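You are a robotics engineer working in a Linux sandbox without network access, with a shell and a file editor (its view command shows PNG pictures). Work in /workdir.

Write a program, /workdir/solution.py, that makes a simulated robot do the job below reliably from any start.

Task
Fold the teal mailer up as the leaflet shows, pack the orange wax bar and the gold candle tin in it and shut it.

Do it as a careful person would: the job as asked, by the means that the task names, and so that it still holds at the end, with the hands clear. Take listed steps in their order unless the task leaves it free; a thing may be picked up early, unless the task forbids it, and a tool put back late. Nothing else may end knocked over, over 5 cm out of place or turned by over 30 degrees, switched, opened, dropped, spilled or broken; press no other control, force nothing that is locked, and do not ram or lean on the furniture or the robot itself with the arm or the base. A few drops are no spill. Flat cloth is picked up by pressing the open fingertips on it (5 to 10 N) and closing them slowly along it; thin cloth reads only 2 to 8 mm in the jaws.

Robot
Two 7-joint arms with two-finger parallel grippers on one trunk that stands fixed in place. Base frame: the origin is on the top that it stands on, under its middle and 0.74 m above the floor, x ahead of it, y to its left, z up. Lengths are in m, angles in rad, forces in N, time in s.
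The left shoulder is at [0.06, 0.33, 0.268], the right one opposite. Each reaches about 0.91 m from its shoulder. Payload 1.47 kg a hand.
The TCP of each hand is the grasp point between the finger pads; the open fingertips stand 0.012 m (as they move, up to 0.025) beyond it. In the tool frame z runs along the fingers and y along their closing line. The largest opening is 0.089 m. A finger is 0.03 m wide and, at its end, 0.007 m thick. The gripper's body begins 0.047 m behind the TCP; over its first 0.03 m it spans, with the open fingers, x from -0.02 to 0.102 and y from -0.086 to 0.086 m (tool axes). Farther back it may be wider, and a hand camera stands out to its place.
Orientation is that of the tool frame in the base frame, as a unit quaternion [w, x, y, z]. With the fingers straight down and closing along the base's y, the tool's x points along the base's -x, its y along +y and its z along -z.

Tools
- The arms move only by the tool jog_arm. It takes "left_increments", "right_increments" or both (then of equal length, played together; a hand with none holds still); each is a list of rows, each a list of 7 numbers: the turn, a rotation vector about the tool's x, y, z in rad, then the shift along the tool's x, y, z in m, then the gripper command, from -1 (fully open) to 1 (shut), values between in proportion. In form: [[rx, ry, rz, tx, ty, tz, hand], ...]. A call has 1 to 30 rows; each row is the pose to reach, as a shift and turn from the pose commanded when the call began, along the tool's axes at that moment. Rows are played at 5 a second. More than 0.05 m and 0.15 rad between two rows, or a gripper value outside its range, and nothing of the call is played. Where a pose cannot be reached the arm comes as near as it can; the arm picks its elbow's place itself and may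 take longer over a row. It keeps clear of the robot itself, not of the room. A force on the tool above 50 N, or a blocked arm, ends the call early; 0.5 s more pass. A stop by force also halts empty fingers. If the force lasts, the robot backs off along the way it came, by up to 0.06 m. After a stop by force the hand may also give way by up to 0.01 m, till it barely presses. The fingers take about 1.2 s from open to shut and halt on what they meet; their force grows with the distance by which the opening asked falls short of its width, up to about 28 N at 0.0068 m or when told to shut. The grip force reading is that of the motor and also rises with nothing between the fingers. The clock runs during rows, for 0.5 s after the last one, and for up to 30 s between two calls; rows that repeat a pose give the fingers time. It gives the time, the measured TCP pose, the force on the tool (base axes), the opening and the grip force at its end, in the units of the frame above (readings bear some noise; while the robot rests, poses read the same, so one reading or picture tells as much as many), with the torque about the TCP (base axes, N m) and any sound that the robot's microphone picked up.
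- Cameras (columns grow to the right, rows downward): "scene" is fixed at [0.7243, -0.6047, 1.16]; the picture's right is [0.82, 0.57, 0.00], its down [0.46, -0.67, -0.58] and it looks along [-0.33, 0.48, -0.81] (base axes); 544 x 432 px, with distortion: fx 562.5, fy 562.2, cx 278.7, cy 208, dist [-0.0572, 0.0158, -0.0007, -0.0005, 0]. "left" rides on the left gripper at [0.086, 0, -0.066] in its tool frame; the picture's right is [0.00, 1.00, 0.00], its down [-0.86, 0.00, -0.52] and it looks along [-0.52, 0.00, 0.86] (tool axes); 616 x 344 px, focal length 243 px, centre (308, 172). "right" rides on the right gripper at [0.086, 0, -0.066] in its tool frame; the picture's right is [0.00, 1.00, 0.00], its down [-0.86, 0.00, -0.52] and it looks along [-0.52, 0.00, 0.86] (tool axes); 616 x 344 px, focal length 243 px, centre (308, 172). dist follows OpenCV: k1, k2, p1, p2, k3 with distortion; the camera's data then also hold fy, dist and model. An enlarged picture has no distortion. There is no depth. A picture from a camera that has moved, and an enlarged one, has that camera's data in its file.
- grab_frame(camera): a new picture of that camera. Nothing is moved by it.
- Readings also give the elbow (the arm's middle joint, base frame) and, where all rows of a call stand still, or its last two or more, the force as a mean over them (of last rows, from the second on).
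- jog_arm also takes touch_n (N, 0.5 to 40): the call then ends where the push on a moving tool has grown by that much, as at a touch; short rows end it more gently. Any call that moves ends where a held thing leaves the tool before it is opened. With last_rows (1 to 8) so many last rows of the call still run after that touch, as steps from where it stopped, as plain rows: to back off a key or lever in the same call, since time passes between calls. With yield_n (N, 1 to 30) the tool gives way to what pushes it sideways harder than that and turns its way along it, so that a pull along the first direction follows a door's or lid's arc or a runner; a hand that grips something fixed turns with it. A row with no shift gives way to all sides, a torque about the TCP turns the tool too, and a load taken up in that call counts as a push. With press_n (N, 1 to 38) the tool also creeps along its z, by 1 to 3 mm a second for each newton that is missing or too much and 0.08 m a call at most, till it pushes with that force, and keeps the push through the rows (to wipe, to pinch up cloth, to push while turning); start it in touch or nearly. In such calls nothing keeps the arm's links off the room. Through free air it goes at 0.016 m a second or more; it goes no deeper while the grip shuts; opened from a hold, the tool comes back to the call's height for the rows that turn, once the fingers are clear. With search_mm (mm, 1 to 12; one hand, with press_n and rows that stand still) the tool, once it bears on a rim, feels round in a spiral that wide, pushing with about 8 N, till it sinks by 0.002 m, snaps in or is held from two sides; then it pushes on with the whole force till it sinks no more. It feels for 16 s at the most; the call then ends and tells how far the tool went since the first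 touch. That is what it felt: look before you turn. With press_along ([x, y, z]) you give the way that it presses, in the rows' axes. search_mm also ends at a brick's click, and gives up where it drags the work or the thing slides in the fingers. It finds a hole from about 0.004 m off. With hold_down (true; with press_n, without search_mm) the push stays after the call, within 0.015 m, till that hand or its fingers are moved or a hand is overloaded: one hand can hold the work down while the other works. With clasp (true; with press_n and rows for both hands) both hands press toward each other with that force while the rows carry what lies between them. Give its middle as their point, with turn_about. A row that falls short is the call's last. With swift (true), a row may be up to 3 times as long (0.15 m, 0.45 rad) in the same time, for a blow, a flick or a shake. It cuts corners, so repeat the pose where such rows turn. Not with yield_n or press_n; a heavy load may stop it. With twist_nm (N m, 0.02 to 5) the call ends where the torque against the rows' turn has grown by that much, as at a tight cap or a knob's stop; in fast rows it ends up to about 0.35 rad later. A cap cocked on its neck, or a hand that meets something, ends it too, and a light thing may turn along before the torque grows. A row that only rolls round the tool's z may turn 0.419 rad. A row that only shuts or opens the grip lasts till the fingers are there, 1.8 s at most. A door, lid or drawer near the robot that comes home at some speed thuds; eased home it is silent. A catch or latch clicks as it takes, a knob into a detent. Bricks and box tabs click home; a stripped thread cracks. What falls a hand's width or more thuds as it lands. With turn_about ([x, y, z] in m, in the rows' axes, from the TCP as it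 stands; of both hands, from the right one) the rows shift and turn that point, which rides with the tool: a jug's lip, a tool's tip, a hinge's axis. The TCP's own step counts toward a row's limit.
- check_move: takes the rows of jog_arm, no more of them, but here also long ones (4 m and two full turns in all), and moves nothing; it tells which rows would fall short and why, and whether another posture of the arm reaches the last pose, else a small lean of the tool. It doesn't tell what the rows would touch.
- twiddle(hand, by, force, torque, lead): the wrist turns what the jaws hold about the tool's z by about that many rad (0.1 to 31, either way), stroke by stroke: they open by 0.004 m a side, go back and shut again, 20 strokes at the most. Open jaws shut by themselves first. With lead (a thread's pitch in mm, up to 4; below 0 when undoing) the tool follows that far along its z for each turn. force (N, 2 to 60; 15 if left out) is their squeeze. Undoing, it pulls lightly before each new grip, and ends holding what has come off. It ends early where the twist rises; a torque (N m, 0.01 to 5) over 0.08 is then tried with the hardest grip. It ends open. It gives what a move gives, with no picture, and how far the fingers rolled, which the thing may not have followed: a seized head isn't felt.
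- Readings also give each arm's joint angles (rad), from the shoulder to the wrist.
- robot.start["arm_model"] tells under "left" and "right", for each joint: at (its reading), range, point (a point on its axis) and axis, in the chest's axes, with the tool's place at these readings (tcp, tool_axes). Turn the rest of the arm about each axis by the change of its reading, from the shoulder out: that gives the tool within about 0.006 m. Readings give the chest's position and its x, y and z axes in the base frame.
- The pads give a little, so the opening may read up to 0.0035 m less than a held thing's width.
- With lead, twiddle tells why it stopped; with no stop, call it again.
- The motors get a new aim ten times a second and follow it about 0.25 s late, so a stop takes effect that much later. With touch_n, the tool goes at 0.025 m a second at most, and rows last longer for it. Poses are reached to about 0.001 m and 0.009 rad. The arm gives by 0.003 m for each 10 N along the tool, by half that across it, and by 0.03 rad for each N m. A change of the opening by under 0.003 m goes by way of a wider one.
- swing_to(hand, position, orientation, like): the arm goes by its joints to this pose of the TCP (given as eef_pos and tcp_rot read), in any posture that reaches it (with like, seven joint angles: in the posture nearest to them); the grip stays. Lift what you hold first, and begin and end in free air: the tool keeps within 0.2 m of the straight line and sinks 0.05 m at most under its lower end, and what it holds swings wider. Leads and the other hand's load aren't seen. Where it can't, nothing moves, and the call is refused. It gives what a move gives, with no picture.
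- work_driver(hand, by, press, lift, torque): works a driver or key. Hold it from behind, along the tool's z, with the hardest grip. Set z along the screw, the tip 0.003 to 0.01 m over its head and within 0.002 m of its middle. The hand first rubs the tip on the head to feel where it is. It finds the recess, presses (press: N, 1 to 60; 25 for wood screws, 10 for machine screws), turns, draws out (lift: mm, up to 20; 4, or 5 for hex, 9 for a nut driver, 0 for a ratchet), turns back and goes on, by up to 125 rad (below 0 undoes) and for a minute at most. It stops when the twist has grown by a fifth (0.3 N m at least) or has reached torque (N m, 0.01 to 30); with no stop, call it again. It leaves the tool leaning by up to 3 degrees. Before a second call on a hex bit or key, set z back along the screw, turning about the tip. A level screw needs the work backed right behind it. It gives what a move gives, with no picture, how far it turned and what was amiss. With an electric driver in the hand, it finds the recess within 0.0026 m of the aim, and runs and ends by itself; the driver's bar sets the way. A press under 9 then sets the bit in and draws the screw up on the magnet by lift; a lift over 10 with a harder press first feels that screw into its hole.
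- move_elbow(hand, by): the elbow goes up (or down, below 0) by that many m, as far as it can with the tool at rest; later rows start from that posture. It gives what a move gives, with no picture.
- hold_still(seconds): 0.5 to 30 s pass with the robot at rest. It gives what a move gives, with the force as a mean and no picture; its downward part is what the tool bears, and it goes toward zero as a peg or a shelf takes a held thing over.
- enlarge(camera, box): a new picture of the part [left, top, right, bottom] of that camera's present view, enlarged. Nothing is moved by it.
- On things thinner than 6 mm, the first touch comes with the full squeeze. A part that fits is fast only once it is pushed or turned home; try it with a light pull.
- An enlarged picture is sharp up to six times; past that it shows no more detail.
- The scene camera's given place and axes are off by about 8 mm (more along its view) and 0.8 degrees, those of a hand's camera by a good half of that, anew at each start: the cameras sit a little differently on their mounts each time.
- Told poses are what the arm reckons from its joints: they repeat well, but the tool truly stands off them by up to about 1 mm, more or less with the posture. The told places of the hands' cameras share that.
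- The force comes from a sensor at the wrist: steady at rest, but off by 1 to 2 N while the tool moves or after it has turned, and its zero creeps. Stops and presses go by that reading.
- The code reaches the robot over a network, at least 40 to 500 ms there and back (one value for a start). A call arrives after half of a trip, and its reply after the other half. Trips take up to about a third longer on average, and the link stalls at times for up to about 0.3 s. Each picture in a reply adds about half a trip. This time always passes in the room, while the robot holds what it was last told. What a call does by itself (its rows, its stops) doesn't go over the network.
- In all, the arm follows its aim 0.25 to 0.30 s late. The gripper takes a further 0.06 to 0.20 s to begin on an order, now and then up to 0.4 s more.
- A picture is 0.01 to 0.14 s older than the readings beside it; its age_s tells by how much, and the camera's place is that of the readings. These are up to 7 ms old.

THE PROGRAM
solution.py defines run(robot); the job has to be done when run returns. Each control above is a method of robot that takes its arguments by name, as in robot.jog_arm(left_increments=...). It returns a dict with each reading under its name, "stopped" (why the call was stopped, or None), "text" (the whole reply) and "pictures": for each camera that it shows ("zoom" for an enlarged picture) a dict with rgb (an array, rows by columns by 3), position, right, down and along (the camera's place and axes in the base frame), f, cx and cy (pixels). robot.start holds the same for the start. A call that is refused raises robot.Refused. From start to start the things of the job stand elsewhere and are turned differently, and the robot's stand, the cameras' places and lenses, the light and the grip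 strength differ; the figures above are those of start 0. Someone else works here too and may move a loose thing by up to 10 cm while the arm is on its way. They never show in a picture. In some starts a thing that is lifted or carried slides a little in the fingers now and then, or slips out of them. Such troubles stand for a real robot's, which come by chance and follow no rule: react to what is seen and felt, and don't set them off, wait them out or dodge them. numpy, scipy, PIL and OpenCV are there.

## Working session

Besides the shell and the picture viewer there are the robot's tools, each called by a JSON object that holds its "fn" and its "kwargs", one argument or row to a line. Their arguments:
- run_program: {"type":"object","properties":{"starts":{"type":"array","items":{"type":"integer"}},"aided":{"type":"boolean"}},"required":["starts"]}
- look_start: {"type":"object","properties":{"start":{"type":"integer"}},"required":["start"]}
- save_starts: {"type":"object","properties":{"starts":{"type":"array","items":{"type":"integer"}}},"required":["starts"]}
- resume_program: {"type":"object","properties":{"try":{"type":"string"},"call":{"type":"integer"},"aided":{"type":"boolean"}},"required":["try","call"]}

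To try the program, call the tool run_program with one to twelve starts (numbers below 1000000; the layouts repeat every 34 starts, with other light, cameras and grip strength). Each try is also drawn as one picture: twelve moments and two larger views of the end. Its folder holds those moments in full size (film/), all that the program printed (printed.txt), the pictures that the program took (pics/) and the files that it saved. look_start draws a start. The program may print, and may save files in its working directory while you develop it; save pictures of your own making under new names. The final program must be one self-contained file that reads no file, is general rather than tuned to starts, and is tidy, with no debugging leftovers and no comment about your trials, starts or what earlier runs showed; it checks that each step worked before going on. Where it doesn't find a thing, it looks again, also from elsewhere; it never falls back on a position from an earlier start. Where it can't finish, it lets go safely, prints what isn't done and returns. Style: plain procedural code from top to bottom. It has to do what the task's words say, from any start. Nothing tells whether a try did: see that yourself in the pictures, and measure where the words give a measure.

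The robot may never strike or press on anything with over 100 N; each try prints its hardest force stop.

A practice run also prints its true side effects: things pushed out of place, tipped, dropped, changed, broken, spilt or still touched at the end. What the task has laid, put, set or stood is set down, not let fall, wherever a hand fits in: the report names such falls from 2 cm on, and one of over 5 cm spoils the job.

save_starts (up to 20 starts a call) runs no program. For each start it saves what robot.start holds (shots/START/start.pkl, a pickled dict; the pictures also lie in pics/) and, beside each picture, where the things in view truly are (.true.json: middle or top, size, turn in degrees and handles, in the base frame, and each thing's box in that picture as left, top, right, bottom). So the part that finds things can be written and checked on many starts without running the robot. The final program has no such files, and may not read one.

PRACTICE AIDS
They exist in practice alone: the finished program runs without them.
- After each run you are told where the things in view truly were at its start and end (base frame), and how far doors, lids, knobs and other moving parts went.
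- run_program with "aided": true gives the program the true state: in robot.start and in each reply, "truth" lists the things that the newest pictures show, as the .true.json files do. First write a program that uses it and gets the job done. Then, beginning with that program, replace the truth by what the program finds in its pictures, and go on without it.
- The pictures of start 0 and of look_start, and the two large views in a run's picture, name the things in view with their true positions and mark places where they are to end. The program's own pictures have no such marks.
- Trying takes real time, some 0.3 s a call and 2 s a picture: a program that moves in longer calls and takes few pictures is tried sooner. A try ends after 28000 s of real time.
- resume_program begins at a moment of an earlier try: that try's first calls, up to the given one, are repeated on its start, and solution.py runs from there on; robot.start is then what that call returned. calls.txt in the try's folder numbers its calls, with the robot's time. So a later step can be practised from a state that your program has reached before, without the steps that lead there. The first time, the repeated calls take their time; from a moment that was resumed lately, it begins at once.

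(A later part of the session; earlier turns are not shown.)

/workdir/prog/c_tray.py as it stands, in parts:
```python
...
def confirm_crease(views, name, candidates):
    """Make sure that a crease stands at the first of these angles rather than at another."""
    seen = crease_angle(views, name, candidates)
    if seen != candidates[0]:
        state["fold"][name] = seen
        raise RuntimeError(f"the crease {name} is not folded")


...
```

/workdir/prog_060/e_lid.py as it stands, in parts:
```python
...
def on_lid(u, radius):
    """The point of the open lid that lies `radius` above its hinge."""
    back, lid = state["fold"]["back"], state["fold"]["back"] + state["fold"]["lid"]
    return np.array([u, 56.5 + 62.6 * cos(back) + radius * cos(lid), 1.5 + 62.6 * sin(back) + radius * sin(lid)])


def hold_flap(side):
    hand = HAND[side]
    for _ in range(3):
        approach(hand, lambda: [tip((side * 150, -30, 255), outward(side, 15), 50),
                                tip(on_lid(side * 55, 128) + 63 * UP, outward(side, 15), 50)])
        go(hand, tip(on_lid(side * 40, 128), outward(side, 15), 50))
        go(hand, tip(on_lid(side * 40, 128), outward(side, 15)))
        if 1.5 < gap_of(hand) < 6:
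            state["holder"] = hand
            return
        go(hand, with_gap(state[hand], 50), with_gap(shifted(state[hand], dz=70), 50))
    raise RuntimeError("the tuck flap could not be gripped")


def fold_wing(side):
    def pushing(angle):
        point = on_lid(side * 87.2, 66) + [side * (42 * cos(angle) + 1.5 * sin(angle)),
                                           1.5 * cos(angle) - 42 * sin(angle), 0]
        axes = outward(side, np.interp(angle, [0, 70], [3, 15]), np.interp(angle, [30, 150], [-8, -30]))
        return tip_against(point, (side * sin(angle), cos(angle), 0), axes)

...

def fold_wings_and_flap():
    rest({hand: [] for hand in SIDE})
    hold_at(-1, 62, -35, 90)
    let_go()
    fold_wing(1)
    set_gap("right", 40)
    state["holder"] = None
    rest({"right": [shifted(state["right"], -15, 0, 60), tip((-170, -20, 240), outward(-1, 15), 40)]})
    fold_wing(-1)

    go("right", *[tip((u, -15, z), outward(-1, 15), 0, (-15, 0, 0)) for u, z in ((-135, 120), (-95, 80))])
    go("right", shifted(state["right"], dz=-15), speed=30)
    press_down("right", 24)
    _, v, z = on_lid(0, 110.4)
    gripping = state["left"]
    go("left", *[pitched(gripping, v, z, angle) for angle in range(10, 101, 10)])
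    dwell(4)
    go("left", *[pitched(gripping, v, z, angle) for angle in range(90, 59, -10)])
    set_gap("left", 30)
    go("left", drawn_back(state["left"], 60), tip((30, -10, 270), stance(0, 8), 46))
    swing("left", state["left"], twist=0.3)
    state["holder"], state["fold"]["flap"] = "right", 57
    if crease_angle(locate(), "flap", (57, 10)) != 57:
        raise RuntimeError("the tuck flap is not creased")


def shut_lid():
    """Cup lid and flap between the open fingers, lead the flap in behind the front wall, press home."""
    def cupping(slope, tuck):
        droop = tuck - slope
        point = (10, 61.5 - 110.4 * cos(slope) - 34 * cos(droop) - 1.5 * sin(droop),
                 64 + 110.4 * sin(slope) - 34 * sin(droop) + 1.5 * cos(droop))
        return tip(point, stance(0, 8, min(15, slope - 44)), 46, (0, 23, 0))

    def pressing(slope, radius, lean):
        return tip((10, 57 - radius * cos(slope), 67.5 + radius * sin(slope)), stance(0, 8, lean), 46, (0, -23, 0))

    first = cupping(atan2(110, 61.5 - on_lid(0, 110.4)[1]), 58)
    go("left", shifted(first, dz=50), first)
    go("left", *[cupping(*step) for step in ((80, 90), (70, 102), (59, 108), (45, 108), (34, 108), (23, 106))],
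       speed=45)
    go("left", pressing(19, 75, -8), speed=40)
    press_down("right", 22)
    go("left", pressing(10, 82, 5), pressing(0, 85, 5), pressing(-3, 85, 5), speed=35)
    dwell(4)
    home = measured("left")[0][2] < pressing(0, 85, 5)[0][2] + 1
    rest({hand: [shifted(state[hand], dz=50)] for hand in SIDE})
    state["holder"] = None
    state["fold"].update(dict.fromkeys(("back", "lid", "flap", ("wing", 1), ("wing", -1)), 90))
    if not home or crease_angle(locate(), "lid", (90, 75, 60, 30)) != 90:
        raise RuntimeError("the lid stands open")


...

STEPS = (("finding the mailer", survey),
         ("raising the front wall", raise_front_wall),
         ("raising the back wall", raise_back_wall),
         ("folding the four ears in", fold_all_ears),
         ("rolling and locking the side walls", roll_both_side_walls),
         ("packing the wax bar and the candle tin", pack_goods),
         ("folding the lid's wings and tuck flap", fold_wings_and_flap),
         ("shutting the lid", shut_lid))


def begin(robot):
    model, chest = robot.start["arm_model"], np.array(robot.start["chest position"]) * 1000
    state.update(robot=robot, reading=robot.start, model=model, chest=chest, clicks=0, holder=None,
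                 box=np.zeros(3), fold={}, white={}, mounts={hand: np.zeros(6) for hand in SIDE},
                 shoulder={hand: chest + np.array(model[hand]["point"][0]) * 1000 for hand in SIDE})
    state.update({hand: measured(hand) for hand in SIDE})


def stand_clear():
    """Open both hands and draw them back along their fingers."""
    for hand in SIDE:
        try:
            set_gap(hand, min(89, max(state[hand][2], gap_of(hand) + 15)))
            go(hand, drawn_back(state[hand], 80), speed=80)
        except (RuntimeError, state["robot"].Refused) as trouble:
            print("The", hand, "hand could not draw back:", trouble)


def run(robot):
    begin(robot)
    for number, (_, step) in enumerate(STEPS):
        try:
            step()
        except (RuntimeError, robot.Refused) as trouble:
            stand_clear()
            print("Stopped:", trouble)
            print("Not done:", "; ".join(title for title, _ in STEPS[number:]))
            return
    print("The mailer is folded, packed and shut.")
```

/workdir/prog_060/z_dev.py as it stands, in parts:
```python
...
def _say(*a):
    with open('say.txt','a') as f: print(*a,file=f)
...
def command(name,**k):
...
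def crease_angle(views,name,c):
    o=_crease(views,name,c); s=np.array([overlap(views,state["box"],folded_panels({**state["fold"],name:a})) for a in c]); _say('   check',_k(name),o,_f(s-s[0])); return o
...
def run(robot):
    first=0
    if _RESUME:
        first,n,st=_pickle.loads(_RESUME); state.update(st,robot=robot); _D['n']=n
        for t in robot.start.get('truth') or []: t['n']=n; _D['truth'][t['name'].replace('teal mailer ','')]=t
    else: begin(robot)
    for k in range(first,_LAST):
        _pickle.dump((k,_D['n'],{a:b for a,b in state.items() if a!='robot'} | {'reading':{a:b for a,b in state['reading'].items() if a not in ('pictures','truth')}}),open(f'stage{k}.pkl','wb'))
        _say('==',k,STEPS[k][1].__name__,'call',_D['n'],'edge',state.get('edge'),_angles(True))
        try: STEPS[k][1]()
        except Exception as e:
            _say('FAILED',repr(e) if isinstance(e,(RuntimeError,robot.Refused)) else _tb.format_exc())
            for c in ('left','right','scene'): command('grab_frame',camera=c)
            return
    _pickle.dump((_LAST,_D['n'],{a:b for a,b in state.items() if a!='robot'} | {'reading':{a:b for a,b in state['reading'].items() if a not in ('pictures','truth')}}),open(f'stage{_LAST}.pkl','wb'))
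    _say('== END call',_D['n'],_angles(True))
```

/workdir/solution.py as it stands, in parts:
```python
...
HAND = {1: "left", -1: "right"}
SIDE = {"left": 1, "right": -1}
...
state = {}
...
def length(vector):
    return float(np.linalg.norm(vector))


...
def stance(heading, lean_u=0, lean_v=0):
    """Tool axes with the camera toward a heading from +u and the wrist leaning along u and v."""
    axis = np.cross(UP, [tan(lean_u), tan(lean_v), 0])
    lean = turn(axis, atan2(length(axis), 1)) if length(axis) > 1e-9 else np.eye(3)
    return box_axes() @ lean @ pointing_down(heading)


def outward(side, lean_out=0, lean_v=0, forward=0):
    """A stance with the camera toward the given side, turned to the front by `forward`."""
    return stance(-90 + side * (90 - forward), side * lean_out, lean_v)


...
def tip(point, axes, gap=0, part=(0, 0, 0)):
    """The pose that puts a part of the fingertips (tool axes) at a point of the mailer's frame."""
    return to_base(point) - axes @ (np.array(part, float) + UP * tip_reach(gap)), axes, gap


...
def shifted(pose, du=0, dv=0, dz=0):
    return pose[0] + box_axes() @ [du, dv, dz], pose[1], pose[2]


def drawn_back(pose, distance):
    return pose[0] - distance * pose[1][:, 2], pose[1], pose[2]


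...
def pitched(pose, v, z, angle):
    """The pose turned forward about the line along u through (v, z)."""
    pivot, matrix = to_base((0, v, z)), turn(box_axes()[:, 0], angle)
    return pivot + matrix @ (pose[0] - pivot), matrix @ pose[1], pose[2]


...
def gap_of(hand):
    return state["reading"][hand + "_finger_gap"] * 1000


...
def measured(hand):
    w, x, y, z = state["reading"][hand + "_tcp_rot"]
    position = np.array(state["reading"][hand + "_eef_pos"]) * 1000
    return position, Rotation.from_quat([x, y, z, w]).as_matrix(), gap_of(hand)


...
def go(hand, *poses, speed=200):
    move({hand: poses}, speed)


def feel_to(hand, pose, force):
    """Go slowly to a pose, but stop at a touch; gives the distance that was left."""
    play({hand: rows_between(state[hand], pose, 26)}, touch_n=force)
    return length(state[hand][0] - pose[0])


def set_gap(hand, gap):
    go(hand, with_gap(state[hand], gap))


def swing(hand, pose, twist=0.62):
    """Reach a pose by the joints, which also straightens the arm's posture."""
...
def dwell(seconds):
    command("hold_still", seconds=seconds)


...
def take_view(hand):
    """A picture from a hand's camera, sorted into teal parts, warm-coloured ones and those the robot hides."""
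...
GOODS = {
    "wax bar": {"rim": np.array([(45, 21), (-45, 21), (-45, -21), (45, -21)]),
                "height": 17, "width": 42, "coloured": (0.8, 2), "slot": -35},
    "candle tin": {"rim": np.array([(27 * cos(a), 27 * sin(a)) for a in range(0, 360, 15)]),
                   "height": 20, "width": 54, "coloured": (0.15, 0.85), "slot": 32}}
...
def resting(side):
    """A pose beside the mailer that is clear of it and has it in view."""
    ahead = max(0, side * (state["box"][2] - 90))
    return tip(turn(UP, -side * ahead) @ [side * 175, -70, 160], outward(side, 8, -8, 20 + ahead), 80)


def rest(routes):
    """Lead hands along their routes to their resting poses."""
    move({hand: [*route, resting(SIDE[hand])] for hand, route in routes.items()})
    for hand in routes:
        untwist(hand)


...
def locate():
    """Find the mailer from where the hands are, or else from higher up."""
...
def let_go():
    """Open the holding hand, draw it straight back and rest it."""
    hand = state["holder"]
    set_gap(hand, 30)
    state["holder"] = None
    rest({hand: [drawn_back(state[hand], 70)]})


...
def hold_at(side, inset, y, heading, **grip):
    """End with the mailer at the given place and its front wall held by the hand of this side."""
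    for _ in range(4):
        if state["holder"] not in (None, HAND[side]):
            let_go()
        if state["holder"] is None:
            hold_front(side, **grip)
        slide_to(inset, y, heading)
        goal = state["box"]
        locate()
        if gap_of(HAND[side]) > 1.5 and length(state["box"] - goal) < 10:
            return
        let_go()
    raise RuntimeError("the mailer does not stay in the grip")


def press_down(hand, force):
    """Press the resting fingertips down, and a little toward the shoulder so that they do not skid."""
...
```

```bash
cd /workdir && python - <<'P'
import sys; sys.path.insert(0,'tools'); from ed import *
rep('''    hand = HAND[side]
    hold_flap(-side)
    for _ in range(2):
        go(hand, *[shifted(pushing(0), side * du, dv) for du, dv in ((38, -50), (36, 22), (0, 22))])
        go(hand, *[pushing(angle) for angle in range(0, 155, 11)], speed=100)
        dwell(5)
        rest({hand: [pushing(angle) for angle in range(140, 69, -10)] + [tip((side * 150, -10, 150), pushing(70)[1])]})
        state["fold"]["wing", side] = 89
        if crease_angle(locate(), ("wing", side), (89, 40, 0)) == 89:
            return
    raise RuntimeError("a wing of the lid still stands out")
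''','''    hand = HAND[side]
    if length(state["box"] - [state["edge"] - 62, LID_Y, 90]) > 25:
        rest({hand: [] for hand in SIDE})
        hold_at(-1, 62, LID_Y, 90)
        let_go()
    hold_flap(-side)
    go(hand, *[shifted(pushing(0), side * du, dv) for du, dv in ((38, -50), (36, 22), (0, 22))])
    go(hand, *[pushing(angle) for angle in range(0, 155, 11)], speed=100)
    dwell(5)
    rest({hand: [pushing(angle) for angle in range(140, 69, -10)] + [tip((side * 150, -10, 150), pushing(70)[1])]})
    state["fold"]["wing", side] = 89
    confirm_crease(locate(), ("wing", side), (89, 40, 0))
''')
rep('''def hold_flap(side):
    hand = HAND[side]
    for _ in range(3):
''','''def hold_flap(side):
    """Pinch the upright tuck flap from above with the hand of this side, after the other hand has let it go."""
    hand, other = HAND[side], HAND[-side]
    if state["holder"] == hand:
        return
    if state["holder"] == other:
        set_gap(other, 40)
        state["holder"] = None
        rest({other: [shifted(state[other], -side * 15, 0, 60), tip((-side * 170, -20, 240), outward(-side, 15), 40)]})
    for _ in range(3):
''')
fn('fold_wings_and_flap','''
def pin_side_wall():
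    go("right", *[tip((u, -15, z), outward(-1, 15), 0, (-15, 0, 0)) for u, z in ((-135, 120), (-95, 80))])
    go("right", shifted(state["right"], dz=-15), speed=30)
    press_down("right", 24)


def fold_flap():
    hold_flap(1)
    pin_side_wall()
    _, v, z = on_lid(0, 110.4)
    gripping = state["left"]
    farthest = 100 + np.clip(state["fold"]["back"] + state["fold"]["lid"] - 92, 0, 10)
    go("left", *[pitched(gripping, v, z, angle) for angle in np.linspace(10, farthest, 10)])
    dwell(4)
    go("left", *[pitched(gripping, v, z, angle) for angle in range(90, 59, -10)])
    set_gap("left", 30)
    go("left", drawn_back(state["left"], 60), above_lid())
    swing("left", above_lid(), twist=0.3)
    state["holder"], state["fold"]["flap"] = "right", 57
    confirm_crease(locate(), "flap", (57, 10))
''')
rep('''def hold_flap(side):''','''def above_lid():
    return tip((30, -10, 270), stance(0, 8), 46)


def hold_flap(side):''')
rep('''    first = cupping(''','''    if state["holder"] is None:
        pin_side_wall()
        go("left", shifted(state["left"], dz=110), above_lid())
    first = cupping(''')
rep('''    if not home or crease_angle(locate(), "lid", (90, 75, 60, 30)) != 90:
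        raise RuntimeError("the lid stands open")
''','''    confirm_crease([take_view(hand) for hand in SIDE], "lid", (90, 70, 50, 25))
    if not home:
        raise RuntimeError("the lid did not go all the way down")
''')
s=open('prog/e_lid.py').read()
s=s[:s.index('STEPS = (')]+'''STEPS = (("finding the mailer", survey),
         ("raising the front wall", raise_front_wall),
         ("raising the back wall", raise_back_wall),
         ("folding in the ears on the right", fold_ears, -1),
         ("folding in the ears on the left", fold_ears, 1),
         ("rolling and locking the side wall on the left", roll_side_wall, 1),
         ("rolling and locking the side wall on the right", roll_side_wall, -1),
         ("packing the wax bar and the candle tin", pack_goods),
         ("folding the lid's wing on the left", fold_wing, 1),
         ("folding the lid's wing on the right", fold_wing, -1),
         ("folding the tuck flap", fold_flap),
         ("shutting the lid", shut_lid))


def begin(robot):
    model, chest = robot.start["arm_model"], np.array(robot.start["chest position"]) * 1000
    state.update(robot=robot, reading=robot.start, model=model, chest=chest, clicks=0, holder=None,
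                 unpacked=list(GOODS), box=np.zeros(3), edge=None, fold={}, white={},
                 mounts={hand: np.zeros(6) for hand in SIDE},
                 shoulder={hand: chest + np.array(model[hand]["point"][0]) * 1000 for hand in SIDE})
    state.update({hand: measured(hand) for hand in SIDE})


def stand_clear():
    """Set down what is carried, open both hands, draw them back along their fingers and raise them."""
    for hand in SIDE:
        try:
            if state["holder"] == hand and gap_of(hand) > 10:
                feel_to(hand, shifted(state[hand], dz=max(-140, 22 - state[hand][0][2])), 3)
            set_gap(hand, min(89, max(state[hand][2], gap_of(hand) + 12)))
            back = drawn_back(state[hand], 60)
            go(hand, back, shifted(back, dz=max(0, 280 - back[0][2])), speed=100)
        except (RuntimeError, state["robot"].Refused) as trouble:
            print("The", hand, "hand could not draw back:", trouble)
    state["holder"] = None


def try_step(title, step, *arguments):
    """Try a step up to three times, each time from the resting poses anew; tells whether it was done."""
    for attempt in range(3):
        try:
            if attempt and state["edge"] is not None:
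                for side, hand in HAND.items():
                    swing(hand, shifted(resting(side), dz=110))
                rest({hand: [] for hand in SIDE})
                locate()
            step(*arguments)
            return True
        except (RuntimeError, state["robot"].Refused) as trouble:
            print("Trouble in " + title + ":", trouble)
            stand_clear()
    return False


def run(robot):
    begin(robot)
    for number, step in enumerate(STEPS):
        if not try_step(*step):
            print("Not done:", "; ".join(title for title, *_ in STEPS[number:]))
            return
    print("The mailer is folded, packed and shut.")
'''
open('prog/e_lid.py','w').write(s)
s=open('prog/z_dev.py').read()
a=s.index("        try: STEPS[k][1]()"); b=s.index("    _pickle.dump((_LAST")
s=s[:a]+'''        try: ok=try_step(*STEPS[k])
        except Exception: _say(_tb.format_exc()); ok=False
        if not ok: _say('FAILED'); return
'''+s[b:]
s=s.replace("def run(robot):","""_clear=stand_clear
def stand_clear():
    _say('TROUBLE',repr(_sys.exc_info()[1])[:200])
    for c in ('left','right','scene'): command('grab_frame',camera=c)
    _clear()
def run(robot):""")
open('prog/z_dev.py','w').write(s)
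P
cat > tools/f <<'E'
#!/bin/bash
# f [run] [tail]: verdict per start
cd /workdir/runs; r=${1:-l}; [ $r = l ] && r=$(ls | tail -1 | cut -c1-3); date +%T
for d in ${r}*; do echo "#### $d $(grep '^==' $d/say.txt | tail -1 | grep -oE '^== [0-9A-Z]+|call [0-9]+|(t.|lid|w.|tk)=[0-9-]+' | tr '\n' ' ') strokes $(sed -n '/^== 1 /,/^== 2 /p' $d/say.txt | grep -c feel_to) $(grep -o FAILED $d/say.txt)"; grep -v '|  $' $d/say.txt | grep -B${2:-2} -E 'TROUBLE|leant|Traceback|its limit|set_right' | head -24 | cut -c1-190; done; true
E
tools/mk; python -m pyflakes solution.py 2>/dev/null | head
```

```text
(no output)
```

{"fn": "run_program", "kwargs": {
  "starts": [23,45,5,10,12,16,20,21,25,26],
  "aided": true
}}

```text
start 23: the program ran to its end; ended at 262 s after 154 calls; force stops 0; side effects: post box front is still touched; picture: runs/061_start23/film.png
truly, at the start (base frame, m): teal mailer middle [0.233, -0.142, 0.002], turned 118.0 degrees; orange wax bar middle [0.233, 0.194, 0.009], turned -3.0 degrees; teal mailer inside top [0.23, -0.144, 0.003], turned 118.0 degrees; gold candle tin middle [0.283, 0.277, 0.01], turned 53.0 degrees; teal mailer left front ear middle [0.366, -0.208, 0.002], turned to -0.0 degrees (shut 90.0, open 0.0); teal mailer front wall middle [0.311, -0.101, 0.002], turned to 0.0 degrees (shut 90.0, open 0.0); teal mailer left outer wall middle [0.294, -0.257, 0.002], turned to 0.0 degrees (shut 90.0, open 0.0); teal mailer left wall top middle [0.31, -0.288, 0.002], turned to 0.0 degrees (shut 90.0, open 0.0); teal mailer left inner wall middle [0.326, -0.319, 0.002], turned to 0.0 degrees (shut 90.0, open 0.0); teal mailer right front ear middle [0.254, 0.004, 0.002], turned to -0.0 degrees (shut 90.0, open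 0.0); teal mailer left back ear middle [0.212, -0.289, 0.002], turned to 0.0 degrees (shut 90.0, open 0.0); teal mailer back wall middle [0.155, -0.183, 0.002], turned to -0.0 degrees (shut 90.0, open 0.0); teal mailer right outer wall middle [0.173, -0.027, 0.002], turned to -0.0 degrees (shut 90.0, open 0.0); teal mailer right wall top middle [0.156, 0.004, 0.002], turned to 0.0 degrees (shut 90.0, open 0.0); teal mailer right inner wall middle [0.14, 0.034, 0.002], turned to 0.0 degrees (shut 90.0, open 0.0); teal mailer right back ear middle [0.101, -0.076, 0.002], turned to 0.0 degrees (shut 90.0, open 0.0)
truly, at the end (base frame, m): teal mailer middle [0.369, -0.134, 0.002], turned 89.0 degrees; orange wax bar middle [0.233, 0.194, 0.009], turned -3.0 degrees; teal mailer inside top [0.365, -0.134, 0.003], turned 89.0 degrees; gold candle tin middle [0.283, 0.277, 0.01], turned 53.0 degrees; teal mailer left front ear middle [0.399, -0.231, 0.032], turned to 87.1 degrees (shut 90.0, open 0.0); teal mailer front wall middle [0.425, -0.135, 0.033], turned to 89.8 degrees (shut 90.0, open 0.0); teal mailer left outer wall middle [0.367, -0.264, 0.002], turned to 0.2 degrees (shut 90.0, open 0.0); teal mailer left back ear middle [0.327, -0.233, 0.037], turned to 80.8 degrees (shut 90.0, open 0.0); teal mailer left wall top middle [0.367, -0.299, 0.002], turned to -0.0 degrees (shut 90.0, open 0.0); teal mailer back wall middle [0.304, -0.134, 0.032], turned to 74.8 degrees (shut 90.0, open 0.0); teal mailer right front ear middle [0.401, -0.039, 0.032], turned to 87.0 degrees (shut 90.0, open 0.0); teal mailer left inner wall middle [0.366, -0.334, 0.002], turned to -0.0 degrees (shut 90.0, open 0.0); teal mailer lid middle [0.282, -0.134, 0.116], turned to 1.3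 degrees (shut 90.0, open 0.0); teal mailer left lid wing middle [0.281, -0.244, 0.116], turned to 0.2 degrees (shut 90.0, open 0.0); teal mailer right lid wing middle [0.284, -0.023, 0.117], turned to 1.3 degrees (shut 90.0, open 0.0); teal mailer right back ear middle [0.329, -0.034, 0.038], turned to 79.1 degrees (shut 90.0, open 0.0)
truly, parts that move: teal mailer left front ear turns from 90 (shut) to 0 (open) degrees: -0 at the start, -9.7 to 150.4 on the way, 87.1 at the end; teal mailer front wall turns from 90 (shut) to 0 (open) degrees: 0 at the start, 0 to 139.6 on the way, 89.8 at the end; teal mailer left outer wall turns from 90 (shut) to 0 (open) degrees: 0 at the start, 0 to 0.6 on the way, 0.2 at the end; teal mailer left wall top turns from 90 (shut) to 0 (open) degrees: 0 at the start, 0 to 0 on the way, -0 at the end; teal mailer left inner wall turns from 90 (shut) to 0 (open) degrees: 0 at the start, 0 to 0 on the way, -0 at the end; teal mailer right front ear turns from 90 (shut) to 0 (open) degrees: -0 at the start, -9.7 to 150.7 on the way, 87 at the end; teal mailer left back ear turns from 90 (shut) to 0 (open) degrees: 0 at the start, -28.5 to 140.8 on the way, 80.8 at the end; teal mailer back wall turns from 90 (shut) to 0 (open) degrees: -0 at the start, -1.3 to 148.4 on the way, 74.8 at the end

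start 45: the program ran to its end; ended at 387 s after 224 calls; force stops 0; side effects: none; picture: runs/061_start45/film.png
truly, at the start (base frame, m): teal mailer middle [0.166, -0.048, 0.002], turned 104.0 degrees; orange wax bar middle [0.221, 0.314, 0.009], turned -111.0 degrees; teal mailer inside top [0.162, -0.049, 0.003], turned 104.0 degrees; gold candle tin middle [0.005, 0.158, 0.01], turned -2.0 degrees; teal mailer front wall middle [0.251, -0.026, 0.002], turned to 0.0 degrees (shut 90.0, open 0.0); teal mailer right front ear middle [0.22, 0.09, 0.002], turned to -0.0 degrees (shut 90.0, open 0.0); teal mailer left front ear middle [0.279, -0.143, 0.002], turned to -0.0 degrees (shut 90.0, open 0.0); teal mailer right outer wall middle [0.133, 0.078, 0.002], turned to -0.0 degrees (shut 90.0, open 0.0); teal mailer right wall top middle [0.125, 0.112, 0.002], turned to 0.0 degrees (shut 90.0, open 0.0); teal mailer left outer wall middle [0.198, -0.174, 0.002], turned to 0.0 degrees (shut 90.0, open 0.0); teal mailer right inner wall middle [0.116, 0.145, 0.002], turned to 0.0 degrees (shut 90.0, open 0.0); teal mailer left wall top middle [0.206, -0.208, 0.002], turned to 0.0 degrees (shut 90.0, open 0.0)
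truly, at the end (base frame, m): teal mailer middle [0.267, -0.112, 0.002], turned 69.0 degrees; orange wax bar middle [0.221, 0.314, 0.009], turned -111.0 degrees; teal mailer inside top [0.263, -0.111, 0.003], turned 69.0 degrees; gold candle tin middle [0.005, 0.158, 0.01], turned -2.0 degrees; teal mailer tuck flap middle [0.175, -0.077, 0.198], turned to 0.8 degrees (shut 90.0, open 0.0); teal mailer left lid wing middle [0.151, -0.186, 0.117], turned to 1.0 degrees (shut 90.0, open 0.0); teal mailer lid middle [0.191, -0.083, 0.117], turned to 0.0 degrees (shut 90.0, open 0.0); teal mailer right lid wing middle [0.229, 0.02, 0.117], turned to -2.7 degrees (shut 90.0, open 0.0); teal mailer left front ear middle [0.266, -0.215, 0.035], turned to 86.9 degrees (shut 90.0, open 0.0); teal mailer front wall middle [0.324, -0.134, 0.032], turned to 81.8 degrees (shut 90.0, open 0.0); teal mailer left back ear middle [0.195, -0.191, 0.036], turned to 78.9 degrees (shut 90.0, open 0.0); teal mailer right front ear middle [0.335, -0.036, 0.035], turned to 87.6 degrees (shut 90.0, open 0.0); teal mailer back wall middle [0.208, -0.089, 0.032], turned to 77.7 degrees (shut 90.0, open 0.0); teal mailer right back ear middle [0.267, -0.005, 0.036], turned to 77.5 degrees (shut 90.0, open 0.0); teal mailer right inner wall middle [0.339, 0.073, 0.002], turned to -0.0 degrees (shut 90.0, open 0.0); teal mailer right wall top middle [0.326, 0.042, 0.002], turned to 0.7 degrees (shut 90.0, open 0.0)
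truly, parts that move: teal mailer front wall turns from 90 (shut) to 0 (open) degrees: 0 at the start, 0 to 138.1 on the way, 81.8 at the end; teal mailer right front ear turns from 90 (shut) to 0 (open) degrees: -0 at the start, -6.7 to 151.3 on the way, 87.6 at the end; teal mailer left front ear turns from 90 (shut) to 0 (open) degrees: -0 at the start, -6.7 to 150.1 on the way, 86.9 at the end; teal mailer right outer wall turns from 90 (shut) to 0 (open) degrees: -0 at the start, -0.1 to 2.4 on the way, 0 at the end; teal mailer right wall top turns from 90 (shut) to 0 (open) degrees: 0 at the start, 0 to 0.9 on the way, 0.7 at the end; teal mailer left outer wall turns from 90 (shut) to 0 (open) degrees: 0 at the start, 0 to 0.2 on the way, 0 at the end; teal mailer right inner wall turns from 90 (shut) to 0 (open) degrees: 0 at the start, 0 to 0 on the way, -0 at the end; teal mailer left wall top turns from 90 (shut) to 0 (open) degrees: 0 at the start, 0 to 0 on the way, 0 at the end
Trouble in folding in the ears on the left: the mailer is not seen in the shape that it should have
Trouble in folding in the ears on the left: the mailer is not seen in the shape that it should have
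Trouble in folding in the ears on the left: the mailer is not seen in the shape that it should have

start 5: the program ran to its end; ended at 296 s after 162 calls; force stops 0; side effects: post box front is still touched; picture: runs/061_start5/film.png
truly, at the start (base frame, m): teal mailer middle [0.247, -0.039, 0.002], turned 86.0 degrees; orange wax bar middle [0.118, 0.197, 0.009], turned -126.0 degrees; teal mailer inside top [0.243, -0.039, 0.003], turned 86.0 degrees; gold candle tin middle [0.239, 0.288, 0.01], turned 115.0 degrees; teal mailer front wall middle [0.335, -0.045, 0.002], turned to 0.0 degrees (shut 90.0, open 0.0); teal mailer left front ear middle [0.326, -0.165, 0.002], turned to -0.0 degrees (shut 90.0, open 0.0); teal mailer right front ear middle [0.342, 0.075, 0.002], turned to -0.0 degrees (shut 90.0, open 0.0); teal mailer left outer wall middle [0.239, -0.169, 0.002], turned to 0.0 degrees (shut 90.0, open 0.0); teal mailer left wall top middle [0.236, -0.204, 0.002], turned to 0.0 degrees (shut 90.0, open 0.0); teal mailer right outer wall middle [0.256, 0.09, 0.002], turned to -0.0 degrees (shut 90.0, open 0.0); teal mailer left inner wall middle [0.234, -0.238, 0.002], turned to 0.0 degrees (shut 90.0, open 0.0); teal mailer right wall top middle [0.258, 0.125, 0.002], turned to 0.0 degrees (shut 90.0, open 0.0); teal mailer back wall middle [0.159, -0.034, 0.002], turned to -0.0 degrees (shut 90.0, open 0.0); teal mailer right inner wall middle [0.26, 0.159, 0.002], turned to 0.0 degrees (shut 90.0, open 0.0); teal mailer left back ear middle [0.153, -0.153, 0.002], turned to 0.0 degrees (shut 90.0, open 0.0); teal mailer right back ear middle [0.169, 0.086, 0.002], turned to 0.0 degrees (shut 90.0, open 0.0)
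truly, at the end (base frame, m): teal mailer middle [0.369, -0.134, 0.002], turned 90.0 degrees; orange wax bar middle [0.118, 0.197, 0.009], turned -126.0 degrees; teal mailer inside top [0.365, -0.134, 0.003], turned 90.0 degrees; gold candle tin middle [0.239, 0.288, 0.01], turned 115.0 degrees; teal mailer left front ear middle [0.401, -0.231, 0.033], turned to 85.6 degrees (shut 90.0, open 0.0); teal mailer front wall middle [0.425, -0.134, 0.033], turned to 89.3 degrees (shut 90.0, open 0.0); teal mailer left back ear middle [0.33, -0.232, 0.037], turned to 83.2 degrees (shut 90.0, open 0.0); teal mailer left outer wall middle [0.369, -0.264, 0.002], turned to 0.1 degrees (shut 90.0, open 0.0); teal mailer left wall top middle [0.369, -0.299, 0.002], turned to -0.0 degrees (shut 90.0, open 0.0); teal mailer back wall middle [0.305, -0.134, 0.032], turned to 77.4 degrees (shut 90.0, open 0.0); teal mailer right front ear middle [0.4, -0.038, 0.033], turned to 86.8 degrees (shut 90.0, open 0.0); teal mailer left lid wing middle [0.291, -0.244, 0.118], turned to 0.1 degrees (shut 90.0, open 0.0); teal mailer lid middle [0.291, -0.134, 0.117], turned to 5.3 degrees (shut 90.0, open 0.0); teal mailer left inner wall middle [0.369, -0.333, 0.002], turned to -0.0 degrees (shut 90.0, open 0.0); teal mailer right lid wing middle [0.291, -0.024, 0.118], turned to 1.3 degrees (shut 90.0, open 0.0); teal mailer right back ear middle [0.329, -0.035, 0.036], turned to 81.4 degrees (shut 90.0, open 0.0)
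truly, parts that move: teal mailer front wall turns from 90 (shut) to 0 (open) degrees: 0 at the start, 0 to 142.3 on the way, 89.3 at the end; teal mailer left front ear turns from 90 (shut) to 0 (open) degrees: -0 at the start, -16.1 to 148.9 on the way, 85.6 at the end; teal mailer right front ear turns from 90 (shut) to 0 (open) degrees: -0 at the start, -16.1 to 150.2 on the way, 86.8 at the end; teal mailer left outer wall turns from 90 (shut) to 0 (open) degrees: 0 at the start, 0 to 0.1 on the way, 0.1 at the end; teal mailer left wall top turns from 90 (shut) to 0 (open) degrees: 0 at the start, 0 to 0 on the way, -0 at the end; teal mailer right outer wall turns from 90 (shut) to 0 (open) degrees: -0 at the start, -0.1 to 4.4 on the way, 0.1 at the end; teal mailer left inner wall turns from 90 (shut) to 0 (open) degrees: 0 at the start, 0 to 0 on the way, -0 at the end; teal mailer right wall top turns from 90 (shut) to 0 (open) degrees: 0 at the start, 0 to 0.6 on the way, 0.6 at the end

start 10: the program ran to its end; ended at 387 s after 222 calls; force stops 0; side effects: none; picture: runs/061_start10/film.png
truly, at the start (base frame, m): teal mailer middle [0.263, -0.04, 0.002], turned 102.0 degrees; orange wax bar middle [0.346, 0.266, 0.009], turned 85.0 degrees; teal mailer inside top [0.259, -0.04, 0.003], turned 102.0 degrees; gold candle tin middle [0.101, 0.129, 0.01], turned -174.0 degrees; teal mailer left front ear middle [0.373, -0.139, 0.002], turned to -0.0 degrees (shut 90.0, open 0.0); teal mailer front wall middle [0.349, -0.021, 0.002], turned to 0.0 degrees (shut 90.0, open 0.0); teal mailer right front ear middle [0.323, 0.096, 0.002], turned to -0.0 degrees (shut 90.0, open 0.0); teal mailer left outer wall middle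 [0.29, -0.167, 0.002], turned to 0.0 degrees (shut 90.0, open 0.0); teal mailer right inner wall middle [0.222, 0.155, 0.002], turned to 0.0 degrees (shut 90.0, open 0.0); teal mailer left wall top middle [0.297, -0.201, 0.002], turned to 0.0 degrees (shut 90.0, open 0.0); teal mailer right wall top middle [0.229, 0.122, 0.002], turned to 0.0 degrees (shut 90.0, open 0.0); teal mailer left inner wall middle [0.304, -0.234, 0.002], turned to 0.0 degrees (shut 90.0, open 0.0); teal mailer right outer wall middle [0.236, 0.088, 0.002], turned to -0.0 degrees (shut 90.0, open 0.0); teal mailer left back ear middle [0.203, -0.175, 0.002], turned to 0.0 degrees (shut 90.0, open 0.0); teal mailer back wall middle [0.177, -0.058, 0.002], turned to -0.0 degrees (shut 90.0, open 0.0); teal mailer right back ear middle [0.154, 0.06, 0.002], turned to 0.0 degrees (shut 90.0, open 0.0)
truly, at the end (base frame, m): teal mailer middle [0.368, -0.111, 0.002], turned 70.0 degrees; orange wax bar middle [0.346, 0.266, 0.009], turned 85.0 degrees; teal mailer inside top [0.364, -0.11, 0.003], turned 70.0 degrees; gold candle tin middle [0.101, 0.129, 0.01], turned -174.0 degrees; teal mailer tuck flap middle [0.281, -0.08, 0.199], turned to 0.8 degrees (shut 90.0, open 0.0); teal mailer left lid wing middle [0.256, -0.188, 0.118], turned to 0.0 degrees (shut 90.0, open 0.0); teal mailer lid middle [0.293, -0.085, 0.117], turned to 3.5 degrees (shut 90.0, open 0.0); teal mailer right lid wing middle [0.331, 0.019, 0.118], turned to 1.3 degrees (shut 90.0, open 0.0); teal mailer left front ear middle [0.367, -0.214, 0.034], turned to 86.6 degrees (shut 90.0, open 0.0); teal mailer front wall middle [0.423, -0.132, 0.033], turned to 84.8 degrees (shut 90.0, open 0.0); teal mailer left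 back ear middle [0.297, -0.191, 0.036], turned to 81.9 degrees (shut 90.0, open 0.0); teal mailer right front ear middle [0.433, -0.033, 0.034], turned to 86.6 degrees (shut 90.0, open 0.0); teal mailer back wall middle [0.308, -0.09, 0.032], turned to 77.4 degrees (shut 90.0, open 0.0); teal mailer right back ear middle [0.365, -0.005, 0.036], turned to 81.0 degrees (shut 90.0, open 0.0); teal mailer right inner wall middle [0.435, 0.076, 0.002], turned to -0.0 degrees (shut 90.0, open 0.0); teal mailer left outer wall middle [0.323, -0.234, 0.002], turned to 0.0 degrees (shut 90.0, open 0.0)
truly, parts that move: teal mailer left front ear turns from 90 (shut) to 0 (open) degrees: -0 at the start, -17.9 to 149.7 on the way, 86.6 at the end; teal mailer front wall turns from 90 (shut) to 0 (open) degrees: 0 at the start, 0 to 143 on the way, 84.8 at the end; teal mailer right front ear turns from 90 (shut) to 0 (open) degrees: -0 at the start, -17.9 to 149.9 on the way, 86.6 at the end; teal mailer left outer wall turns from 90 (shut) to 0 (open) degrees: 0 at the start, 0 to 0.2 on the way, 0 at the end; teal mailer right inner wall turns from 90 (shut) to 0 (open) degrees: 0 at the start, 0 to 0 on the way, -0 at the end; teal mailer left wall top turns from 90 (shut) to 0 (open) degrees: 0 at the start, 0 to 0 on the way, -0 at the end; teal mailer right wall top turns from 90 (shut) to 0 (open) degrees: 0 at the start, 0 to 0.6 on the way, 0.5 at the end; teal mailer left inner wall turns from 90 (shut) to 0 (open) degrees: 0 at the start, 0 to 0 on the way, -0 at the end
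Trouble in folding in the ears on the left: the mailer is not seen in the shape that it should have
Trouble in folding in the ears on the left: the mailer is not seen in the shape that it should have
Trouble in folding in the ears on the left: the mailer is not seen in the shape that it should have

start 12: the program ran to its end; ended at 243 s after 137 calls; force stops 0; side effects: post box front is still touched; picture: runs/061_start12/film.png
truly, at the start (base frame, m): teal mailer middle [0.238, -0.053, 0.002], turned 94.0 degrees; orange wax bar middle [0.292, 0.266, 0.009], turned 115.0 degrees; teal mailer inside top [0.234, -0.053, 0.003], turned 94.0 degrees; gold candle tin middle [0.103, 0.135, 0.01], turned 157.0 degrees; teal mailer front wall middle [0.325, -0.048, 0.002], turned to 0.0 degrees (shut 90.0, open 0.0); teal mailer left front ear middle [0.332, -0.167, 0.002], turned to -0.0 degrees (shut 90.0, open 0.0); teal mailer left outer wall middle [0.246, -0.183, 0.002], turned to 0.0 degrees (shut 90.0, open 0.0); teal mailer left wall top middle [0.248, -0.218, 0.002], turned to 0.0 degrees (shut 90.0, open 0.0); teal mailer right front ear middle [0.317, 0.072, 0.002], turned to -0.0 degrees (shut 90.0, open 0.0); teal mailer left inner wall middle [0.25, -0.252, 0.002], turned to 0.0 degrees (shut 90.0, open 0.0); teal mailer right outer wall middle [0.229, 0.077, 0.002], turned to -0.0 degrees (shut 90.0, open 0.0); teal mailer back wall middle [0.15, -0.059, 0.002], turned to -0.0 degrees (shut 90.0, open 0.0); teal mailer left back ear middle [0.159, -0.178, 0.002], turned to 0.0 degrees (shut 90.0, open 0.0); teal mailer right wall top middle [0.227, 0.111, 0.002], turned to 0.0 degrees (shut 90.0, open 0.0); teal mailer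 right inner wall middle [0.225, 0.146, 0.002], turned to 0.0 degrees (shut 90.0, open 0.0); teal mailer right back ear middle [0.144, 0.061, 0.002], turned to 0.0 degrees (shut 90.0, open 0.0)
truly, at the end (base frame, m): teal mailer middle [0.319, -0.135, 0.002], turned 90.0 degrees; orange wax bar middle [0.292, 0.266, 0.009], turned 115.0 degrees; teal mailer inside top [0.315, -0.135, 0.003], turned 90.0 degrees; gold candle tin middle [0.103, 0.135, 0.01], turned 157.0 degrees; teal mailer left front ear middle [0.351, -0.232, 0.033], turned to 85.1 degrees (shut 90.0, open 0.0); teal mailer front wall middle [0.376, -0.135, 0.034], turned to 89.4 degrees (shut 90.0, open 0.0); teal mailer left back ear middle [0.281, -0.233, 0.036], turned to 83.3 degrees (shut 90.0, open 0.0); teal mailer left outer wall middle [0.32, -0.265, 0.002], turned to 0.3 degrees (shut 90.0, open 0.0); teal mailer back wall middle [0.256, -0.135, 0.032], turned to 78.0 degrees (shut 90.0, open 0.0); teal mailer right front ear middle [0.35, -0.038, 0.033], turned to 86.4 degrees (shut 90.0, open 0.0); teal mailer left lid wing middle [0.239, -0.246, 0.117], turned to 0.0 degrees (shut 90.0, open 0.0); teal mailer left inner wall middle [0.32, -0.334, 0.003], turned to -0.0 degrees (shut 90.0, open 0.0); teal mailer lid middle [0.239, -0.135, 0.117], turned to 1.2 degrees (shut 90.0, open 0.0); teal mailer right lid wing middle [0.239, -0.025, 0.117], turned to 1.3 degrees (shut 90.0, open 0.0); teal mailer right back ear middle [0.28, -0.037, 0.036], turned to 81.7 degrees (shut 90.0, open 0.0); teal mailer right wall top middle [0.319, 0.03, 0.002], turned to 0.6 degrees (shut 90.0, open 0.0)
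truly, parts that move: teal mailer front wall turns from 90 (shut) to 0 (open) degrees: 0 at the start, 0 to 143.9 on the way, 89.4 at the end; teal mailer left front ear turns from 90 (shut) to 0 (open) degrees: -0 at the start, -20.4 to 147.5 on the way, 85.1 at the end; teal mailer left outer wall turns from 90 (shut) to 0 (open) degrees: 0 at the start, 0 to 0.3 on the way, 0.3 at the end; teal mailer left wall top turns from 90 (shut) to 0 (open) degrees: 0 at the start, 0 to 0 on the way, 0 at the end; teal mailer right front ear turns from 90 (shut) to 0 (open) degrees: -0 at the start, -20.4 to 150.3 on the way, 86.4 at the end; teal mailer left inner wall turns from 90 (shut) to 0 (open) degrees: 0 at the start, 0 to 0 on the way, -0 at the end; teal mailer right outer wall turns from 90 (shut) to 0 (open) degrees: -0 at the start, -0.1 to 4.5 on the way, 0.1 at the end; teal mailer back wall turns from 90 (shut) to 0 (open) degrees: -0 at the start, -1.2 to 148.4 on the way, 78 at the end

start 16: the program ran to its end; ended at 310 s after 151 calls; force stops 0; side effects: post box front is still touched; picture: runs/061_start16/film.png
truly, at the start (base frame, m): teal mailer middle [0.179, -0.06, 0.002], turned 65.0 degrees; orange wax bar middle [0.237, 0.28, 0.009], turned -28.0 degrees; teal mailer inside top [0.175, -0.059, 0.003], turned 65.0 degrees; gold candle tin middle [0.297, 0.18, 0.01], turned 146.0 degrees; teal mailer right front ear middle [0.308, 0.012, 0.002], turned to -0.0 degrees (shut 90.0, open 0.0); teal mailer front wall middle [0.259, -0.097, 0.002], turned to 0.0 degrees (shut 90.0, open 0.0); teal mailer right wall top middle [0.249, 0.089, 0.002], turned to 0.0 degrees (shut 90.0, open 0.0); teal mailer right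 outer wall middle [0.234, 0.057, 0.002], turned to -0.0 degrees (shut 90.0, open 0.0); teal mailer right inner wall middle [0.263, 0.12, 0.002], turned to 0.0 degrees (shut 90.0, open 0.0)
truly, at the end (base frame, m): teal mailer middle [0.319, -0.134, 0.002], turned 90.0 degrees; orange wax bar middle [0.237, 0.28, 0.009], turned -28.0 degrees; teal mailer inside top [0.315, -0.134, 0.004], turned 90.0 degrees; gold candle tin middle [0.297, 0.18, 0.01], turned 146.0 degrees; teal mailer left front ear middle [0.35, -0.231, 0.033], turned to 86.5 degrees (shut 90.0, open 0.0); teal mailer front wall middle [0.375, -0.134, 0.034], turned to 89.3 degrees (shut 90.0, open 0.0); teal mailer left back ear middle [0.28, -0.233, 0.036], turned to 81.9 degrees (shut 90.0, open 0.0); teal mailer left outer wall middle [0.319, -0.264, 0.002], turned to 0.2 degrees (shut 90.0, open 0.0); teal mailer left wall top middle [0.319, -0.299, 0.002], turned to -0.0 degrees (shut 90.0, open 0.0); teal mailer back wall middle [0.255, -0.134, 0.032], turned to 78.3 degrees (shut 90.0, open 0.0); teal mailer right front ear middle [0.35, -0.038, 0.033], turned to 87.5 degrees (shut 90.0, open 0.0); teal mailer lid middle [0.24, -0.134, 0.117], turned to 3.5 degrees (shut 90.0, open 0.0); teal mailer left lid wing middle [0.24, -0.245, 0.118], turned to 0.1 degrees (shut 90.0, open 0.0); teal mailer left inner wall middle [0.319, -0.334, 0.002], turned to -0.0 degrees (shut 90.0, open 0.0); teal mailer right lid wing middle [0.241, -0.024, 0.118], turned to 0.6 degrees (shut 90.0, open 0.0); teal mailer right back ear middle [0.28, -0.036, 0.036], turned to 81.7 degrees (shut 90.0, open 0.0)
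truly, parts that move: teal mailer right front ear turns from 90 (shut) to 0 (open) degrees: -0 at the start, -20 to 150.6 on the way, 87.5 at the end; teal mailer front wall turns from 90 (shut) to 0 (open) degrees: 0 at the start, 0 to 143.8 on the way, 89.3 at the end; teal mailer right wall top turns from 90 (shut) to 0 (open) degrees: 0 at the start, 0 to 0.6 on the way, 0.6 at the end; teal mailer right outer wall turns from 90 (shut) to 0 (open) degrees: -0 at the start, -0.1 to 5 on the way, 0.1 at the end; teal mailer right inner wall turns from 90 (shut) to 0 (open) degrees: 0 at the start, 0 to 0 on the way, -0 at the end; teal mailer left front ear turns from 90 (shut) to 0 (open) degrees: -0 at the start, -20 to 149.3 on the way, 86.5 at the end; teal mailer left outer wall turns from 90 (shut) to 0 (open) degrees: 0 at the start, 0 to 0.7 on the way, 0.2 at the end; teal mailer left wall top turns from 90 (shut) to 0 (open) degrees: 0 at the start, 0 to 0 on the way, -0 at the end

start 20: the program ran to its end; ended at 270 s after 152 calls; force stops 0; side effects: post box front is still touched; picture: runs/061_start20/film.png
truly, at the start (base frame, m): teal mailer middle [0.211, -0.128, 0.002], turned 100.0 degrees; orange wax bar middle [0.185, 0.208, 0.009], turned -46.0 degrees; teal mailer inside top [0.207, -0.129, 0.003], turned 100.0 degrees; gold candle tin middle [0.331, 0.281, 0.01], turned 90.0 degrees; teal mailer front wall middle [0.297, -0.113, 0.002], turned to 0.0 degrees (shut 90.0, open 0.0); teal mailer left front ear middle [0.317, -0.231, 0.002], turned to -0.0 degrees (shut 90.0, open 0.0); teal mailer left outer wall middle [0.233, -0.256, 0.002], turned to 0.0 degrees (shut 90.0, open 0.0); teal mailer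 right front ear middle [0.275, 0.005, 0.002], turned to -0.0 degrees (shut 90.0, open 0.0); teal mailer left wall top middle [0.24, -0.29, 0.002], turned to 0.0 degrees (shut 90.0, open 0.0); teal mailer left inner wall middle [0.245, -0.324, 0.002], turned to 0.0 degrees (shut 90.0, open 0.0); teal mailer right outer wall middle [0.188, 0.0, 0.002], turned to -0.0 degrees (shut 90.0, open 0.0); teal mailer back wall middle [0.124, -0.143, 0.002], turned to -0.0 degrees (shut 90.0, open 0.0); teal mailer left back ear middle [0.146, -0.261, 0.002], turned to 0.0 degrees (shut 90.0, open 0.0); teal mailer right wall top middle [0.182, 0.035, 0.002], turned to 0.0 degrees (shut 90.0, open 0.0); teal mailer right inner wall middle [0.176, 0.068, 0.002], turned to 0.0 degrees (shut 90.0, open 0.0); teal mailer right back ear middle [0.105, -0.025, 0.002], turned to 0.0 degrees (shut 90.0, open 0.0)
truly, at the end (base frame, m): teal mailer middle [0.369, -0.135, 0.002], turned 90.0 degrees; orange wax bar middle [0.185, 0.208, 0.009], turned -46.0 degrees; teal mailer inside top [0.365, -0.135, 0.004], turned 90.0 degrees; gold candle tin middle [0.331, 0.281, 0.01], turned 90.0 degrees; teal mailer left front ear middle [0.4, -0.231, 0.033], turned to 87.0 degrees (shut 90.0, open 0.0); teal mailer front wall middle [0.425, -0.135, 0.034], turned to 89.1 degrees (shut 90.0, open 0.0); teal mailer left outer wall middle [0.368, -0.265, 0.002], turned to 0.0 degrees (shut 90.0, open 0.0); teal mailer left back ear middle [0.327, -0.233, 0.037], turned to 81.8 degrees (shut 90.0, open 0.0); teal mailer left wall top middle [0.368, -0.3, 0.002], turned to 0.0 degrees (shut 90.0, open 0.0); teal mailer back wall middle [0.304, -0.135, 0.032], turned to 75.0 degrees (shut 90.0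, open 0.0); teal mailer right front ear middle [0.401, -0.039, 0.033], turned to 86.4 degrees (shut 90.0, open 0.0); teal mailer left inner wall middle [0.368, -0.334, 0.002], turned to 0.0 degrees (shut 90.0, open 0.0); teal mailer left lid wing middle [0.285, -0.245, 0.117], turned to 0.0 degrees (shut 90.0, open 0.0); teal mailer lid middle [0.286, -0.135, 0.116], turned to 5.9 degrees (shut 90.0, open 0.0); teal mailer right lid wing middle [0.287, -0.024, 0.117], turned to 1.3 degrees (shut 90.0, open 0.0); teal mailer right back ear middle [0.328, -0.035, 0.037], turned to 79.7 degrees (shut 90.0, open 0.0)
truly, parts that move: teal mailer front wall turns from 90 (shut) to 0 (open) degrees: 0 at the start, 0 to 142.8 on the way, 89.1 at the end; teal mailer left front ear turns from 90 (shut) to 0 (open) degrees: -0 at the start, -17.4 to 150.3 on the way, 87 at the end; teal mailer left outer wall turns from 90 (shut) to 0 (open) degrees: 0 at the start, 0 to 0.6 on the way, 0 at the end; teal mailer right front ear turns from 90 (shut) to 0 (open) degrees: -0 at the start, -17.4 to 149.8 on the way, 86.4 at the end; teal mailer left wall top turns from 90 (shut) to 0 (open) degrees: 0 at the start, 0 to 0 on the way, 0 at the end; teal mailer left inner wall turns from 90 (shut) to 0 (open) degrees: 0 at the start, 0 to 0 on the way, 0 at the end; teal mailer right outer wall turns from 90 (shut) to 0 (open) degrees: -0 at the start, -0.1 to 4.5 on the way, 0.1 at the end; teal mailer back wall turns from 90 (shut) to 0 (open) degrees: -0 at the start, -1.4 to 148.1 on the way, 75 at the end

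start 21: the program ran to its end; ended at 263 s after 151 calls; force stops 0; side effects: post box front is still touched; picture: runs/061_start21/film.png
truly, at the start (base frame, m): teal mailer middle [0.205, -0.096, 0.002], turned 82.0 degrees; orange wax bar middle [0.3, 0.2, 0.009], turned -83.0 degrees; teal mailer inside top [0.201, -0.096, 0.003], turned 82.0 degrees; gold candle tin middle [0.097, 0.196, 0.01], turned -45.0 degrees; teal mailer front wall middle [0.292, -0.108, 0.002], turned to 0.0 degrees (shut 90.0, open 0.0); teal mailer right inner wall middle [0.232, 0.101, 0.002], turned to 0.0 degrees (shut 90.0, open 0.0); teal mailer right front ear middle [0.307, 0.011, 0.002], turned to -0.0 degrees (shut 90.0, open 0.0); teal mailer left front ear middle [0.275, -0.227, 0.002], turned to -0.0 degrees (shut 90.0, open 0.0); teal mailer right wall top middle [0.228, 0.067, 0.002], turned to 0.0 degrees (shut 90.0, open 0.0); teal mailer right outer wall middle [0.223, 0.032, 0.002], turned to -0.0 degrees (shut 90.0, open 0.0); teal mailer left outer wall middle [0.187, -0.225, 0.002], turned to 0.0 degrees (shut 90.0, open 0.0); teal mailer left wall top middle [0.183, -0.26, 0.002], turned to 0.0 degrees (shut 90.0, open 0.0); teal mailer back wall middle [0.118, -0.084, 0.002], turned to -0.0 degrees (shut 90.0, open 0.0); teal mailer right back ear middle [0.136, 0.034, 0.002], turned to 0.0 degrees (shut 90.0, open 0.0); teal mailer left inner wall middle [0.178, -0.294, 0.002], turned to 0.0 degrees (shut 90.0, open 0.0); teal mailer left back ear middle [0.103, -0.203, 0.002], turned to 0.0 degrees (shut 90.0, open 0.0)
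truly, at the end (base frame, m): teal mailer middle [0.32, -0.134, 0.002], turned 90.0 degrees; orange wax bar middle [0.3, 0.2, 0.009], turned -83.0 degrees; teal mailer inside top [0.316, -0.134, 0.003], turned 90.0 degrees; gold candle tin middle [0.097, 0.196, 0.01], turned -45.0 degrees; teal mailer left front ear middle [0.352, -0.23, 0.032], turned to 85.6 degrees (shut 90.0, open 0.0); teal mailer front wall middle [0.376, -0.133, 0.033], turned to 89.7 degrees (shut 90.0, open 0.0); teal mailer left outer wall middle [0.321, -0.264, 0.002], turned to 0.2 degrees (shut 90.0, open 0.0); teal mailer left back ear middle [0.282, -0.234, 0.036], turned to 79.1 degrees (shut 90.0, open 0.0); teal mailer left wall top middle [0.321, -0.299, 0.002], turned to 0.0 degrees (shut 90.0, open 0.0); teal mailer back wall middle [0.257, -0.134, 0.032], turned to 77.8 degrees (shut 90.0, open 0.0); teal mailer right front ear middle [0.351, -0.037, 0.032], turned to 87.0 degrees (shut 90.0, open 0.0); teal mailer left inner wall middle [0.321, -0.333, 0.002], turned to 0.0 degrees (shut 90.0, open 0.0); teal mailer left lid wing middle [0.239, -0.245, 0.117], turned to 0.0 degrees (shut 90.0, open 0.0); teal mailer lid middle [0.238, -0.134, 0.117], turned to 0.4 degrees (shut 90.0, open 0.0); teal mailer right lid wing middle [0.236, -0.024, 0.117], turned to -2.3 degrees (shut 90.0, open 0.0); teal mailer right back ear middle [0.28, -0.035, 0.036], turned to 81.3 degrees (shut 90.0, open 0.0)
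truly, parts that move: teal mailer front wall turns from 90 (shut) to 0 (open) degrees: 0 at the start, 0 to 140 on the way, 89.7 at the end; teal mailer right inner wall turns from 90 (shut) to 0 (open) degrees: 0 at the start, 0 to 0 on the way, -0 at the end; teal mailer right front ear turns from 90 (shut) to 0 (open) degrees: -0 at the start, -10.6 to 150.6 on the way, 87 at the end; teal mailer left front ear turns from 90 (shut) to 0 (open) degrees: -0 at the start, -10.6 to 148.7 on the way, 85.6 at the end; teal mailer right wall top turns from 90 (shut) to 0 (open) degrees: 0 at the start, 0 to 0.5 on the way, 0.5 at the end; teal mailer right outer wall turns from 90 (shut) to 0 (open) degrees: -0 at the start, -0 to 2.4 on the way, 0.1 at the end; teal mailer left outer wall turns from 90 (shut) to 0 (open) degrees: 0 at the start, 0 to 0.2 on the way, 0.2 at the end; teal mailer left wall top turns from 90 (shut) to 0 (open) degrees: 0 at the start, 0 to 0 on the way, 0 at the end

start 25: the program ran to its end; ended at 356 s after 181 calls; force stops 1, the hardest at 50 N; side effects: post box front is still touched; picture: runs/061_start25/film.png
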